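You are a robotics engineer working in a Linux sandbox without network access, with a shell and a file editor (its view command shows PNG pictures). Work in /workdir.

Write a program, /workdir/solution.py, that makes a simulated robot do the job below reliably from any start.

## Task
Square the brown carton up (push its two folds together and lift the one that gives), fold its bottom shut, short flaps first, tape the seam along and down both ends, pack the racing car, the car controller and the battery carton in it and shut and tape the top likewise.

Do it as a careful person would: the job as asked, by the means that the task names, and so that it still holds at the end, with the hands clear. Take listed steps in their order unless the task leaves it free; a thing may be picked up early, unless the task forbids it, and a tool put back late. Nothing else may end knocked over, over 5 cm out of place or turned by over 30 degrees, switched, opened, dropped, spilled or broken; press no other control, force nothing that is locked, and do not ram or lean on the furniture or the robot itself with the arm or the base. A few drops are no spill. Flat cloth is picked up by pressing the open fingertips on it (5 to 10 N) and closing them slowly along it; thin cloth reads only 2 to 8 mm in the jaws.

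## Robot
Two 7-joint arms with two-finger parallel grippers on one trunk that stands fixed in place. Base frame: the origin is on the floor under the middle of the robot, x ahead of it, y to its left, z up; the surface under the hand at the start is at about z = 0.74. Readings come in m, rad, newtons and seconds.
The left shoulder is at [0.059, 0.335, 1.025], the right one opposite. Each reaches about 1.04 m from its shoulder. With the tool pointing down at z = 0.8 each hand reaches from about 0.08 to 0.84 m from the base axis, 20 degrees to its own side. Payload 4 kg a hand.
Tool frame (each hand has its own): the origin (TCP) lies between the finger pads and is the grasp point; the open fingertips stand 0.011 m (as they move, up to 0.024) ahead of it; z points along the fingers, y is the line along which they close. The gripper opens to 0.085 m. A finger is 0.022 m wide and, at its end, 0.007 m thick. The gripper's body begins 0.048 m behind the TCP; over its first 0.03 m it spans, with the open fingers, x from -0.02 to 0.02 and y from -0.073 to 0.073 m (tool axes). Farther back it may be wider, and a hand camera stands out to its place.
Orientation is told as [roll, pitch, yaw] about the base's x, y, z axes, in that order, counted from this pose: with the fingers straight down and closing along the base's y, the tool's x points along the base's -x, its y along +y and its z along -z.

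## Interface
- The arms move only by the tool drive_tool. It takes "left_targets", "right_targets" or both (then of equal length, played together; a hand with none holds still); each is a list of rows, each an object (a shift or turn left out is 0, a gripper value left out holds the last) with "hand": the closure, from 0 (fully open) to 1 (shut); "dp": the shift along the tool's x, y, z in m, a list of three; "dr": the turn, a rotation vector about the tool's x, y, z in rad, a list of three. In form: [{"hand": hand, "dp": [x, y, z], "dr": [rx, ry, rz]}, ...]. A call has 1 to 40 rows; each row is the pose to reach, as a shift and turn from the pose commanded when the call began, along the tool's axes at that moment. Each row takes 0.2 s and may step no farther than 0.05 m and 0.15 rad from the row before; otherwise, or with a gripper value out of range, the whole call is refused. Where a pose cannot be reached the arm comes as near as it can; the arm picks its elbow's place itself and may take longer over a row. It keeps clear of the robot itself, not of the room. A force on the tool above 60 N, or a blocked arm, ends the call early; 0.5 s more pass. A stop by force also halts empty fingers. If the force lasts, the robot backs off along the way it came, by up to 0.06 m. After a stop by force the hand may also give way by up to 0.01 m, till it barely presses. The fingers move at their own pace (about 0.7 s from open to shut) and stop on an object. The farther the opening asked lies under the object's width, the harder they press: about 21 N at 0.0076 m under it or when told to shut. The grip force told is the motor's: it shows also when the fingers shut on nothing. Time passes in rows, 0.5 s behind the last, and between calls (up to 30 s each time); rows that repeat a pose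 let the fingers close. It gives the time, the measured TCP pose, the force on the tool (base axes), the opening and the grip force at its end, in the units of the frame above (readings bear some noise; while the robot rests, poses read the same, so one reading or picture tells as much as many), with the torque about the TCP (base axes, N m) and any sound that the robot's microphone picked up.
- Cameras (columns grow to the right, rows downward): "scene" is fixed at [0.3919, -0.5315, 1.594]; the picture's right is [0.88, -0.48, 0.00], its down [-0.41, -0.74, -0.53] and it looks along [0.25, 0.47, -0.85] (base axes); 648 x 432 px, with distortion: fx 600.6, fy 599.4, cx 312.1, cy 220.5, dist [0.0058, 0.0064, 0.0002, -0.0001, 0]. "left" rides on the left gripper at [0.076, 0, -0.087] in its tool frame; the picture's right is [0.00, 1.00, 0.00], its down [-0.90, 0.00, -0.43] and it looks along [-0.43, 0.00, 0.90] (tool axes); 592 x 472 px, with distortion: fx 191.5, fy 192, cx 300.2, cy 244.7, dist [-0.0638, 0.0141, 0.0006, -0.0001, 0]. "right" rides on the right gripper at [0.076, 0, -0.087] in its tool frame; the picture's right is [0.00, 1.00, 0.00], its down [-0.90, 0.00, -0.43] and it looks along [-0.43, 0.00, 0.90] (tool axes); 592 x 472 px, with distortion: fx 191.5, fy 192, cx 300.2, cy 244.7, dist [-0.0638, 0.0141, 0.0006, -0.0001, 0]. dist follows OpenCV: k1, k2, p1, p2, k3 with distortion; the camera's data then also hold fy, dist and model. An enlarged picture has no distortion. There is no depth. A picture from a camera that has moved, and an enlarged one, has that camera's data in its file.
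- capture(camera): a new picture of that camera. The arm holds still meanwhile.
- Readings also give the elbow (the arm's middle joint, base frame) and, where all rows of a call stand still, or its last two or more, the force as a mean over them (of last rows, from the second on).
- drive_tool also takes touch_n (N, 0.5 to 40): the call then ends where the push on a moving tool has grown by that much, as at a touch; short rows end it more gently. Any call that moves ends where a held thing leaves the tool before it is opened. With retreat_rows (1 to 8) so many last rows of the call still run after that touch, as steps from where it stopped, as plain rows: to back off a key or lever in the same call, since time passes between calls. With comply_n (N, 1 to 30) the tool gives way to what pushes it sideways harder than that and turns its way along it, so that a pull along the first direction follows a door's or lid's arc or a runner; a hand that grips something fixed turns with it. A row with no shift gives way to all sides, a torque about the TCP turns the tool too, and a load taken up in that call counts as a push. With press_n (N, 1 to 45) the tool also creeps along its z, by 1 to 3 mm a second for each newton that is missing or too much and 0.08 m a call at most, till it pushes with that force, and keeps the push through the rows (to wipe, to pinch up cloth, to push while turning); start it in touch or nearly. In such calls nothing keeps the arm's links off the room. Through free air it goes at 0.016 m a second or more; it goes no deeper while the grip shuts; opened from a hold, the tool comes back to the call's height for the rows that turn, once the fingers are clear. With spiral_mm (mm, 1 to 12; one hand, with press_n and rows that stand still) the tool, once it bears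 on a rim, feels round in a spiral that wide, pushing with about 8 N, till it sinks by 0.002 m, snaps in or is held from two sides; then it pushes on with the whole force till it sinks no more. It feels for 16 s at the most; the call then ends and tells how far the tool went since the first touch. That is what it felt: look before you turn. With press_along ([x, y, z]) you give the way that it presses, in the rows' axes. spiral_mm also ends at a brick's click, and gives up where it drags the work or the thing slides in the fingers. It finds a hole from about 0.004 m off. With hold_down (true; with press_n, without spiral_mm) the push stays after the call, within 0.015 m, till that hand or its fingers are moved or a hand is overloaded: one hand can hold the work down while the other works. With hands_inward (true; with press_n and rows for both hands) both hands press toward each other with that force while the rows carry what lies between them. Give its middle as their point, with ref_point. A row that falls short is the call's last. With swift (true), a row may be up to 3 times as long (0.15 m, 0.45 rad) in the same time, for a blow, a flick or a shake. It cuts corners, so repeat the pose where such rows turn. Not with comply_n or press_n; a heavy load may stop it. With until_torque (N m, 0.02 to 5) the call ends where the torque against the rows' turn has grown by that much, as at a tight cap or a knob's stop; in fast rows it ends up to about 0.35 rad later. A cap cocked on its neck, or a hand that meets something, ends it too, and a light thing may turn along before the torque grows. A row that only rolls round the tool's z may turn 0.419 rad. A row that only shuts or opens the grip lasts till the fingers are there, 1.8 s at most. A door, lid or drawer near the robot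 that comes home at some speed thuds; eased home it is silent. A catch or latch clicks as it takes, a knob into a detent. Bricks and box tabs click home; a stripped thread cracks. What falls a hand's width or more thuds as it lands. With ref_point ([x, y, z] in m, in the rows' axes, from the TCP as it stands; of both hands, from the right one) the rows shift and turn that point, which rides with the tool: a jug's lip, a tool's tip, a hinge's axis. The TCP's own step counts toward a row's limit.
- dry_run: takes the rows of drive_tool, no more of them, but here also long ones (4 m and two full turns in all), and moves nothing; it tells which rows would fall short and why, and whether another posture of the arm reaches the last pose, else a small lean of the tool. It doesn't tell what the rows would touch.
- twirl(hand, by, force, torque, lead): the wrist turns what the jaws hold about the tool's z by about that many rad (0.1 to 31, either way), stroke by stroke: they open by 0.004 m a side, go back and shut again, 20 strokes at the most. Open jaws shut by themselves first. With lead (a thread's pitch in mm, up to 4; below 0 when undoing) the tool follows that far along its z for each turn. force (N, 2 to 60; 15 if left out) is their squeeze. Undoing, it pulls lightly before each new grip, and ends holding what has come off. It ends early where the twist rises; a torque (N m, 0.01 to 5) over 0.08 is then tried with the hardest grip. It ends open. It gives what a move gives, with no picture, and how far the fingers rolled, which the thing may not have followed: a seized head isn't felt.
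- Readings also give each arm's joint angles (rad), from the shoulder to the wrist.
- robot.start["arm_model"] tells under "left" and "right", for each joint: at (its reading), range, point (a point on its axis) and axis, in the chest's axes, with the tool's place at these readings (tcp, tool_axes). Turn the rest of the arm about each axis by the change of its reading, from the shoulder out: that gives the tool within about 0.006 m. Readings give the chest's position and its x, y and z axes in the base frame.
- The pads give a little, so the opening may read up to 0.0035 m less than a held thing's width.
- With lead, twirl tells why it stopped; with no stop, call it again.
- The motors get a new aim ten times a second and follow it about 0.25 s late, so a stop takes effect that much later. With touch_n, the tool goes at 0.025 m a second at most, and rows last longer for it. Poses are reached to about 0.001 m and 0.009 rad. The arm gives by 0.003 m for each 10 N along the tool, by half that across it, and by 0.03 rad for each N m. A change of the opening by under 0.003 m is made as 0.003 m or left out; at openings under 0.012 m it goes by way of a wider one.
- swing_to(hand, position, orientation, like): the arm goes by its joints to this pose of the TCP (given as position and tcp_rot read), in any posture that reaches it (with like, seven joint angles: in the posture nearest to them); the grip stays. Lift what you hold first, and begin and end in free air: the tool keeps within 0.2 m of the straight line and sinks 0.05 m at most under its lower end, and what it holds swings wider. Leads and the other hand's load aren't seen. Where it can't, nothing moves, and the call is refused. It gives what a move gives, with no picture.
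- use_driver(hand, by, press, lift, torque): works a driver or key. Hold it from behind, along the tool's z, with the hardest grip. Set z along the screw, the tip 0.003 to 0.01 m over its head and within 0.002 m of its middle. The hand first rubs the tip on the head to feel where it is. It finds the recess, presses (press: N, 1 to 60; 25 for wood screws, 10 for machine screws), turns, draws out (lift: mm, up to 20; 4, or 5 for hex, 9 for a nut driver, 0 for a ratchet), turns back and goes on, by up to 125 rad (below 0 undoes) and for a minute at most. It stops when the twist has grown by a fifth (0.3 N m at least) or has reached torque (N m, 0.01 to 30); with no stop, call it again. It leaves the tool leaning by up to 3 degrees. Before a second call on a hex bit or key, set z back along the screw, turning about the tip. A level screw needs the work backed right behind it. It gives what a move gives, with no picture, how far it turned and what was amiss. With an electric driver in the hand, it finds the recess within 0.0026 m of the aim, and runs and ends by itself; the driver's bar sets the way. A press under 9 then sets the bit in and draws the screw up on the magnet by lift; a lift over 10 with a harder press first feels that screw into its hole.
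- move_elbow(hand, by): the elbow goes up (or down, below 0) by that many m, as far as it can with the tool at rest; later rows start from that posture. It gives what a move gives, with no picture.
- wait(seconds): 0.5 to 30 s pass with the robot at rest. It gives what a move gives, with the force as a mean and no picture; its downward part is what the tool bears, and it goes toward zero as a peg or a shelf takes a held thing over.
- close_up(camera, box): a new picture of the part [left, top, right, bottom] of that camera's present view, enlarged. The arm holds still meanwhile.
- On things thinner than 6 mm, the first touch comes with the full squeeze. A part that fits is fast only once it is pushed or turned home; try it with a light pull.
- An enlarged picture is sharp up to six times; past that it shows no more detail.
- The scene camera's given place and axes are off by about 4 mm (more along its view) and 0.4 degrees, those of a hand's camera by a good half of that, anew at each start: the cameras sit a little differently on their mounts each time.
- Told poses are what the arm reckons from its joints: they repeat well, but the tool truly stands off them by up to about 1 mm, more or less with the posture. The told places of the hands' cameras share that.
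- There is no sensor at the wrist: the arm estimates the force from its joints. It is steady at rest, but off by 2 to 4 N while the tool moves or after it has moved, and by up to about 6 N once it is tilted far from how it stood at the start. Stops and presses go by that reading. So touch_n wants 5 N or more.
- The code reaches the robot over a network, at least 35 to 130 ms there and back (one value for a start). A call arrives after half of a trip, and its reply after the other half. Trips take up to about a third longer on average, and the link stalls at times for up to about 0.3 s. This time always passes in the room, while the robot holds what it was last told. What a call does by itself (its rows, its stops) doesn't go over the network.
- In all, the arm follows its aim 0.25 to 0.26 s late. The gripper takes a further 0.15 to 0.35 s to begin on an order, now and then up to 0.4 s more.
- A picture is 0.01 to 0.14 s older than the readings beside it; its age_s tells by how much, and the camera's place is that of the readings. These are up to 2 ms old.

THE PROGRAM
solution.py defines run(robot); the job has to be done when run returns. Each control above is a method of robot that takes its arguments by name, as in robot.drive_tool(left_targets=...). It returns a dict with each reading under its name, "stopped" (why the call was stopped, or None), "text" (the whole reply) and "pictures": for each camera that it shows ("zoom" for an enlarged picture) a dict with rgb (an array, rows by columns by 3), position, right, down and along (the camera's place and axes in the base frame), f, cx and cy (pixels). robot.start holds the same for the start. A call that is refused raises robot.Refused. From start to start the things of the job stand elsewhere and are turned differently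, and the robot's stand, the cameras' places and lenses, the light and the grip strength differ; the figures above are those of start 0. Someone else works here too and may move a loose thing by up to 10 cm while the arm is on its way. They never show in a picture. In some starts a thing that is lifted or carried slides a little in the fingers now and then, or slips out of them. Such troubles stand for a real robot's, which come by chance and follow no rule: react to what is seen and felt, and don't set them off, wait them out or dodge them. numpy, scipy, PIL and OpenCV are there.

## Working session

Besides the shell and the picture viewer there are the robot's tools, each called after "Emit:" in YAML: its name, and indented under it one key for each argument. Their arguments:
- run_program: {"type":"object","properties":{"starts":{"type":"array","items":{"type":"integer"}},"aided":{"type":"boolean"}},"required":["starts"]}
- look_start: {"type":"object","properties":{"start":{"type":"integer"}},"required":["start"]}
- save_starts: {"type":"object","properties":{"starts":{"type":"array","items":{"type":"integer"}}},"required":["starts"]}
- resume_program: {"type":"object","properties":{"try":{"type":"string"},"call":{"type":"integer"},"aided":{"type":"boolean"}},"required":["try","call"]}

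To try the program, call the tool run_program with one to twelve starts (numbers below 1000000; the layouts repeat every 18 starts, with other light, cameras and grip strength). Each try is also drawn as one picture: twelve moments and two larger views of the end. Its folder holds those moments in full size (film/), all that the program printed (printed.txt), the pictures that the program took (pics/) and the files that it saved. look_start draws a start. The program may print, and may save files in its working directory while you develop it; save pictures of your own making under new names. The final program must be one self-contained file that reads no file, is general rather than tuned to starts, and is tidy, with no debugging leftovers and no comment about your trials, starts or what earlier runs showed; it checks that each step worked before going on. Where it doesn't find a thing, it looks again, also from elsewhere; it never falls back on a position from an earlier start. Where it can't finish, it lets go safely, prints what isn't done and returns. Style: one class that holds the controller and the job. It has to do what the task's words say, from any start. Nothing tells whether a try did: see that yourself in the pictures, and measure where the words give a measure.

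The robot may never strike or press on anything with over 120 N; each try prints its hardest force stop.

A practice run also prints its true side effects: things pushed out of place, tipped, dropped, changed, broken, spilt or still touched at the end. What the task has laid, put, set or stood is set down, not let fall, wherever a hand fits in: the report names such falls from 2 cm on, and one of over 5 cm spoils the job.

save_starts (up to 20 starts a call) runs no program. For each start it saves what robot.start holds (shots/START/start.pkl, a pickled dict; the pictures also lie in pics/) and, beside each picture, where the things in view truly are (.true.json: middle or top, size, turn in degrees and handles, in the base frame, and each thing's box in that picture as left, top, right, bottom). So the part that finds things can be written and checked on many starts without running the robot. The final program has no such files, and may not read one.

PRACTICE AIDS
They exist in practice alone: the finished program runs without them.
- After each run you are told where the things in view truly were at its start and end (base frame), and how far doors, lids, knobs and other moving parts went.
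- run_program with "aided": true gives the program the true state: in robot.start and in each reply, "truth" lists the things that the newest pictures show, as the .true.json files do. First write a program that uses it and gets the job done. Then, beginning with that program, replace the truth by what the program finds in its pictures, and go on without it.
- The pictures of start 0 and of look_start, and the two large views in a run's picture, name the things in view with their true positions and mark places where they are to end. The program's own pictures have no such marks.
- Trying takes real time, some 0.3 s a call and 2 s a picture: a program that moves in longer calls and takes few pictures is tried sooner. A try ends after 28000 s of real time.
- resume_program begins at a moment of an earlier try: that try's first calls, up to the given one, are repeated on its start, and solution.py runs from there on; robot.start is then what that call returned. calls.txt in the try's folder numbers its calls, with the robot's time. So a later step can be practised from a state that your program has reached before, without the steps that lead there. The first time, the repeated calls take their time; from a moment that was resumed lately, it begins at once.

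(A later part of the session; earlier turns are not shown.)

View /workdir/tmp/m.png

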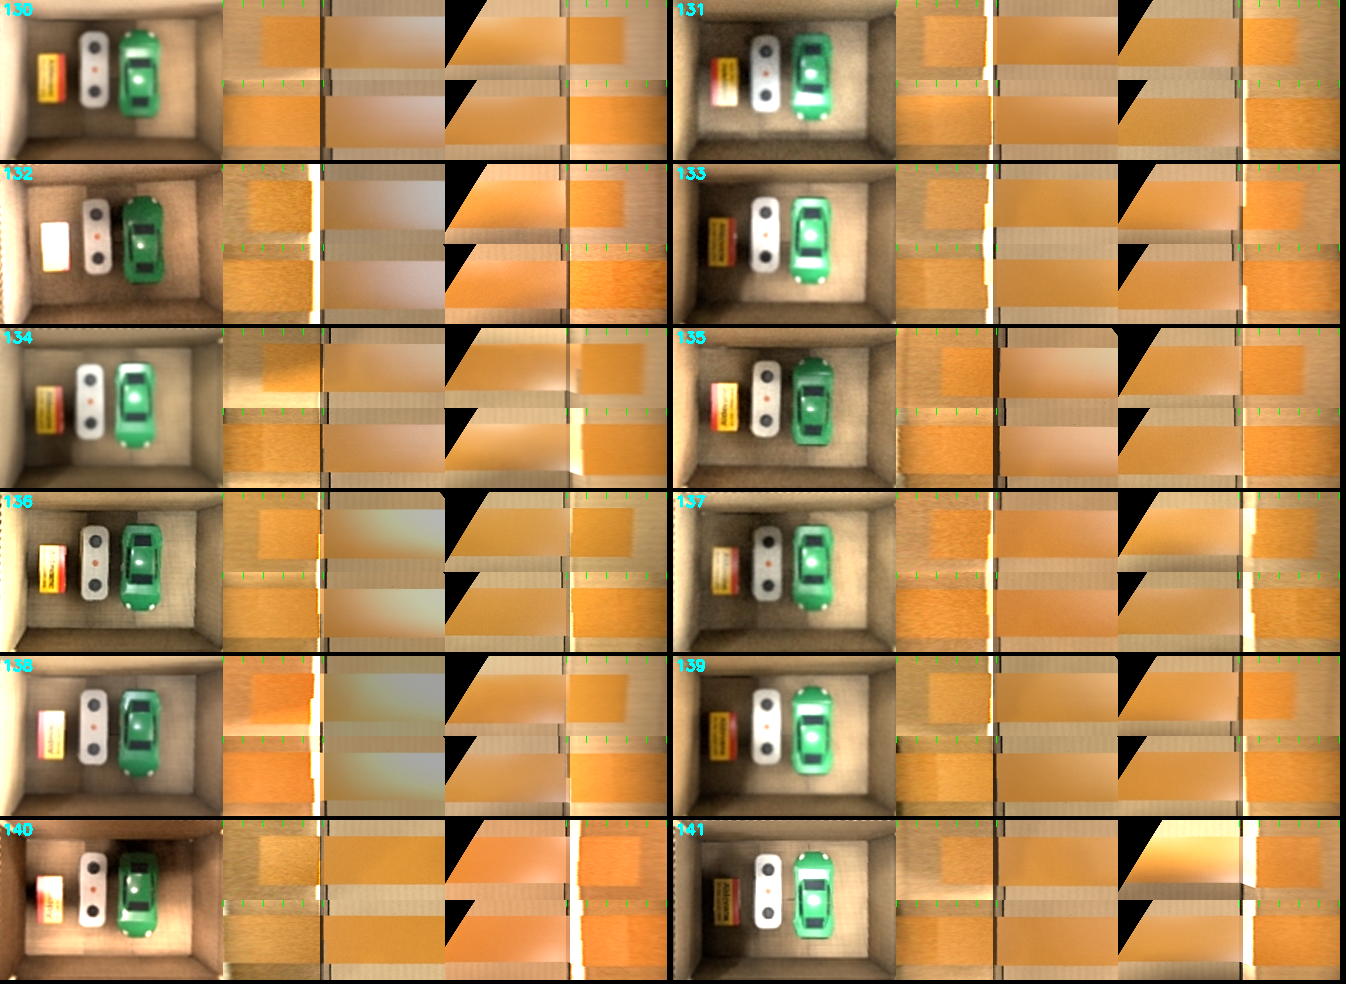

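View /workdir/runs/109_start132/film.png

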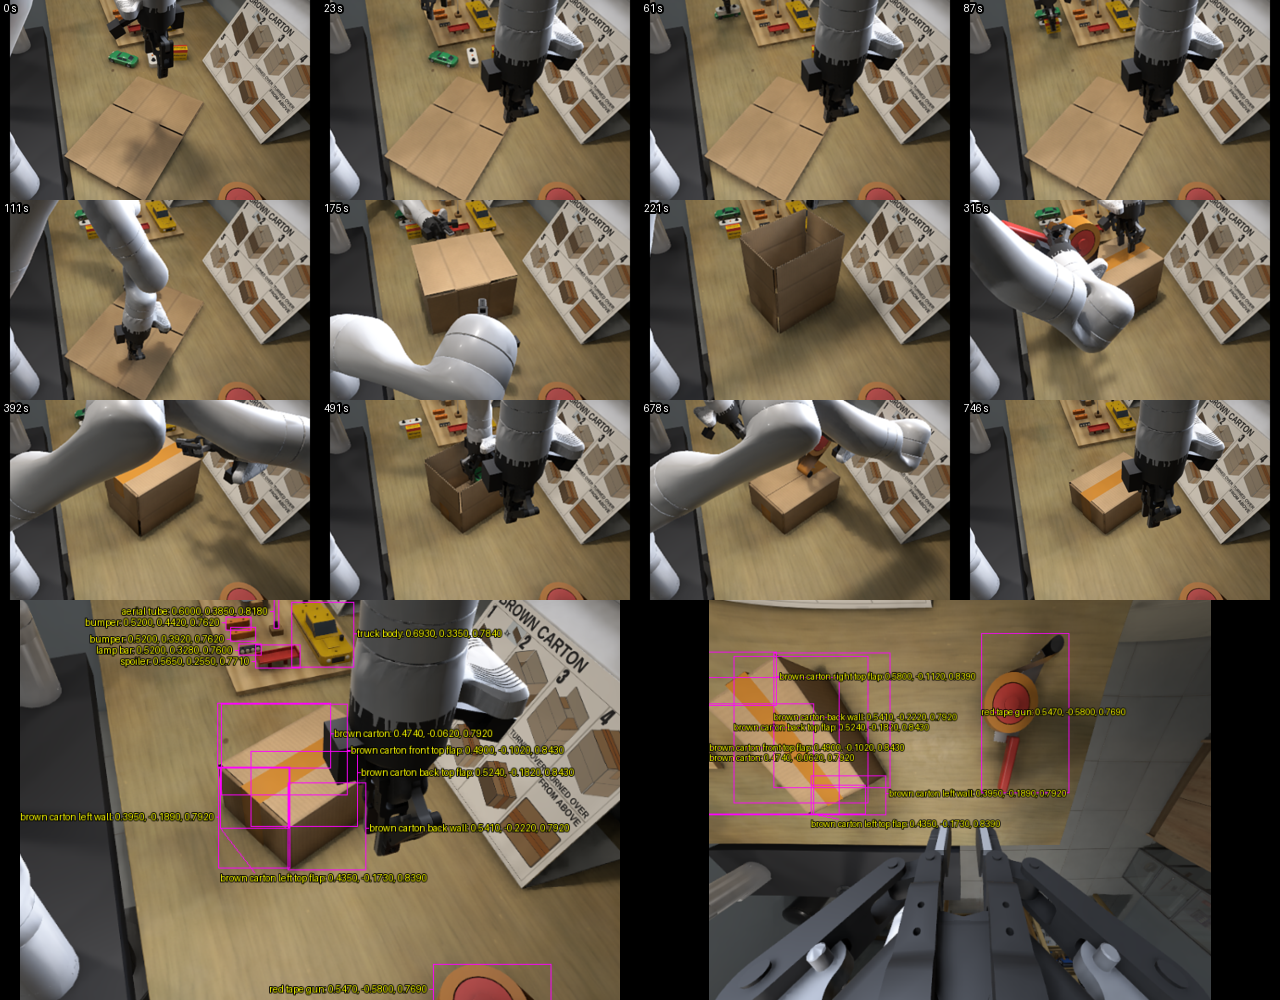

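```bash
cd /workdir; python3 - <<'EOF'
import glob,json,os
for r in ('109_start132',):
    calls={int(l.split()[0]):l.split()[1] for l in open('runs/%s/calls.txt'%r) if l[0].isdigit()}
    print([(os.path.basename(f)[:-5],calls.get(int(os.path.basename(f)[:3]))) for f in sorted(glob.glob('runs/%s/pics/*.json'%r)) if '.true' not in f][15:60])
EOF
cat src/f_goods.py; grep -n "#" solution.py | cut -c1-150
```

```text
[('071_right', '143.6'), ('080_right', '163.1'), ('082_right', '164.3'), ('098_right', '199.4'), ('101_right', '204.5'), ('103_right', '209.0'), ('105_right', '214.5'), ('120_right', '252.8'), ('122_right', '258.6'), ('124_right', '262.7'), ('126_right', '270.0'), ('137_right', '283.2'), ('139_right', '289.1'), ('158_right', '324.2'), ('160_right', '328.1'), ('162_right', '333.0'), ('165_right', '339.5'), ('169_right', '348.2'), ('173_right', '353.4'), ('175_right', '357.9'), ('187_right', '389.3'), ('198_right', '409.8'), ('207_right', '438.4'), ('209_right', '442.2'), ('211_left', '447.9'), ('213_right', '451.6'), ('215_right', '452.8'), ('217_right', '454.2'), ('230_right', '467.7'), ('232_right', '470.6'), ('234_left', '471.6'), ('236_right', '473.1'), ('253_right', '504.3'), ('255_right', '505.5'), ('257_right', '506.9'), ('259_right', '512.3'), ('261_right', '513.6'), ('263_right', '515.0'), ('268_left', '525.7'), ('271_left', '532.9'), ('274_left', '538.9'), ('276_left', '543.2'), ('279_left', '545.5'), ('293_right', '569.4'), ('295_right', '573.9')]

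    # ------------------------------------------------------------------ the goods

    @staticmethod
    def grasp(place, crosswise, flip, lean, offset=0.0):
        """A pose round one of the goods, and the width between the pads.

        The wrist leans to the camera's side, and the fingers take it offset from its middle to the other.
        """
        length, width, height = place[3]
        width = length if crosswise else width
        along = heading(place[2] + 90 * crosswise + flip)
        rise = 0.22 * height + FINGER[0] * abs(sin(lean)) + tip_length(width) * cos(lean)
        point = np.array([place[0], place[1], TABLE + rise]) + (0.008 * sin(lean) - offset) * along
        return (point, leaning(along, lean, along)), width

    @staticmethod
    def carried(pose, place, to, rise=0.0):
        """The pose of a hand that has taken a thing from one place on the table to another."""
        turn = spin(Z, to[2] - place[2])
        return np.array([to[0], to[1], rise]) + turn @ (pose[0] - [place[0], place[1], 0]), turn @ pose[1]

    def set_down(self, pose):
        """Lower what the left hand carries till it rests, and let it go."""
        stop = self.move(pose, step=0.006, touch_n=8)
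        self.note("set")
        if "left" not in self.loads or self.goal["left"][0][2] > pose[0][2] + 0.035:
            raise RuntimeError(f"a thing has not come down to its place: {stop}")
        self.grip("left", self.loads.pop("left")[1] + 0.01)

    def put_back(self):
        """Carry what the left hand holds back the way it came."""
        start, *way = self.trail
        for pose in way[::-1]:
            self.reach(pose)
        self.go(shifted(start, 0.02 * Z), step=0.02)
        self.set_down(start)

    def park(self, name, spot):
        """Put one of the goods out of the carton's way, where it can be taken from straight above.

        The hand leans along a far thing, or else sideways. The fingers keep away from a near
        neighbour, and after a miss they try another spot.
        """
        others = [self.places[other][:2] for other in GOODS if other != name and self.places[other]]
        misses = self.misses
        sides = (1, 0) if misses % 2 else (0, 1)

        def choose(place):
            def crowding(offset):
                point = place[:2] - offset * heading(place[2])[:2]
                return max([0] + [0.08 - math.dist(point, other) for other in others])

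            offset = sorted(np.array([0, 0.2, -0.2]) * GOODS[name]["size"][0], key=crowding)[misses % 3]
            for tilted, lean, crosswise, flip in product((0, 1), (0, 10, -10, 18, -18, -26, -34), sides, (0, 180)):
                level, width = self.grasp(place, crosswise, flip, lean, 0 if crosswise else offset * cos(flip))
                pose = shifted(self.raised("left", level, 0.075), -0.07 * Z) if tilted else level
                if width > 0.07 or np.linalg.norm(self.wrist("left", shifted(pose, 0.07 * Z))) > REACH + 0.02:
                    continue
                cost, _, joints = self.route("left", self.raised("left", pose, 0.2))
                for end in (self.carried(level, place, (*spot, to)) for to in (0, 180) if cost < 0.3):
                    if self.route("left", end, pose, joints)[0] < 0.3:
                        return pose, width, end
            raise RuntimeError(f"the {name} is out of reach")

        place, pose, end = self.take("left", name, choose)
        corner = np.array([spot[0], min(place[1], spot[1])])
        way = np.vstack([np.linspace(place[:2], corner, 20), np.linspace(corner, spot, 20)])
        crowded = any(np.linalg.norm(way[:-2] - other, axis=1).min() < 0.125 for other in others if other[1] < spot[1])
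        rise = (0.068 if crowded else 0.03) * Z
        self.lift("left", rise[2], step=0.02)
        self.reach(shifted(end, rise + (corner[1] - spot[1]) * Y))
        self.go(shifted(end, rise))
        self.set_down(end)
        self.lift("left", 0.2)
        self.places[name] = (*spot, 0)

    def pack(self, name, carton):
        """Set one of the goods down in its place in the open carton, crosswise to the seam."""
        middle, s, l = self.frame(carton, 0)
        slot, small = GOODS[name]["slot"], GOODS[name]["size"][0] < 0.07
        spot = middle + slot[0] * s + slot[1] * l

        def choose(place):
            options = []
            for flip in (0, 180):
                pose, width = self.grasp(place, small, flip, 10 * small, 0 if small else 0.022 - slot[1])
                end = self.carried(pose, place, (*spot[:2], carton[2] - 90 - flip), 2 * BOARD)
                options.append((self.route("left", shifted(pose, 0.2 * Z))[0], flip, (pose, width, end)))
            return min(options)[2]

        _, pose, end = self.take("left", name, choose)
        above = shifted(end, (DEEP + FLAP + 0.012) * Z)
        self.lift("left", 0.07)
        self.reach((np.r_[middle[:2] + 0.24 * l[:2] - 0.06 * s[:2], pose[0][2] + 0.07], end[1]))
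        self.lift("left", above[0][2] - self.goal["left"][0][2])
        self.go(above)
        self.go(shifted(end, 0.06 * Z), step=0.025)
        self.set_down(end)
        self.go(above, step=0.03)
        self.retire("left")
20:# Gripper and arm
21:JAWS = 0.0853                   # full opening
22:FINGER = (0.011, 0.007)         # half width and thickness of a fingertip
23:WRIST = 0.3095                  # from the TCP back to the wrist
24:REACH = 0.70                    # from shoulder to wrist, with some to spare
25:ELBOW_ROOM = 0.36               # with the wrist nearer to the shoulder's axis, the arm turns over
26:HAND_ROOM = 0.22                # from one hand to the other
30:# Carton, from crease to crease
32:END = (LONG + BOARD) / 2                        # from its middle to the outside of an end wall
33:ON_FLAPS = TABLE + FLAP + DEEP / 2 + 0.0005     # height of the walls' middle, standing on open flaps
34:ON_BOTTOM = TABLE + DEEP / 2 + 0.002            # ... and on the taped bottom
36:# Its shapes on the way: the height of its top edges, and their length and width
47:# Where both arms can do the work: x, y and the heading of the carton's length
55:# The stretch of y in which each hand takes things, and the points that it looks at when it searches
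62:# Goods: length, width and height, how well their outline has to fit, and their place (s, l) in the carton
69:# Tape gun, lying on its side plate: x from handle to head, z up, origin in its middle
80:GUN_HOLDS = {                   # by what it lies on: where to lift it from above, and its width there
85:GUN_SLANT = 16.0                # the pads hold more twist when they lie aslant on the handle
168:        self.aim = {hand: self.pose(hand) for hand in HANDS}     # what the robot was last told
169:        self.goal = dict(self.aim)                               # what the job wants held
172:        self.mounts = {hand: np.zeros(6) for hand in HANDS}      # each camera's shift and turn on its mount
174:        self.loads = {}                                          # by hand: name and width of what it carries
175:        self.places = {}                                         # by name: where a thing was last seen or put
176:        self.leeway = 0.0                                        # on the fit of the goods, once a search has failed
177:        self.trail = []                                          # the left hand's poses since it took a thing
178:        self.misses = 0                                          # failed grasps in a row
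180:        self.flaps_bent = False                                  # folding has begun, but has not been finished
182:        self.tape_laid = False                                   # a strip is laid, but not looked at yet
184:        self.gun_seat = None                                     # how the gun looked in the hand when taken
187:    # ------------------------------------------------------------------ readings and arm model
230:            pull = -0.3 * (count < 2) * np.eye(7)[2] * joints   # keeps the elbow up
274:    # ------------------------------------------------------------------ moving
451:    # ------------------------------------------------------------------ pictures
540:    # ------------------------------------------------------------------ finding things by their outline
697:        masks["battery carton"] &= tints[..., 2] > 0.1      # the shaded walls have its tint too
700:    # ------------------------------------------------------------------ finding the carton by its top edges
773:    # ------------------------------------------------------------------ looking for things
895:    # ------------------------------------------------------------------ setting the carton up
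961:        self.wait(9)    # the creases take their set
1019:        self.raise_elbow("left")    # or the wrist comes straight in line with the forearm
1034:    # ------------------------------------------------------------------ folding
1107:    # ------------------------------------------------------------------ taping
1293:    # ------------------------------------------------------------------ the goods
1393:    # ------------------------------------------------------------------ the job
```

```bash
cd /workdir && cmp solution.py tmp/solution_109.py && echo identical && python3 -m py_compile solution.py && echo compiles && wc -l solution.py && grep -nE "open\(|truth|pickle|imwrite|imread|\.save\(|np\.load" solution.py; grep -nE "^class |^def " solution.py
```

```text
identical
compiles
1553 solution.py
88:def sin(angle):
92:def cos(angle):
96:def wrap(angle, period=360.0):
100:def unit(v):
104:def heading(angle):
108:def bearing(v):
112:def spin(axis, angle):
116:def axes(z, x):
123:def leaning(toward, angle, camera):
128:def shifted(pose, by):
132:def good_body(size, boxy):
138:def gun_in_hand(slip):
144:def tip_length(opening):
149:def fingertip(point, tool, push, opening=0.0, finger=0):
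162:class Packer:
1552:def run(robot):
```

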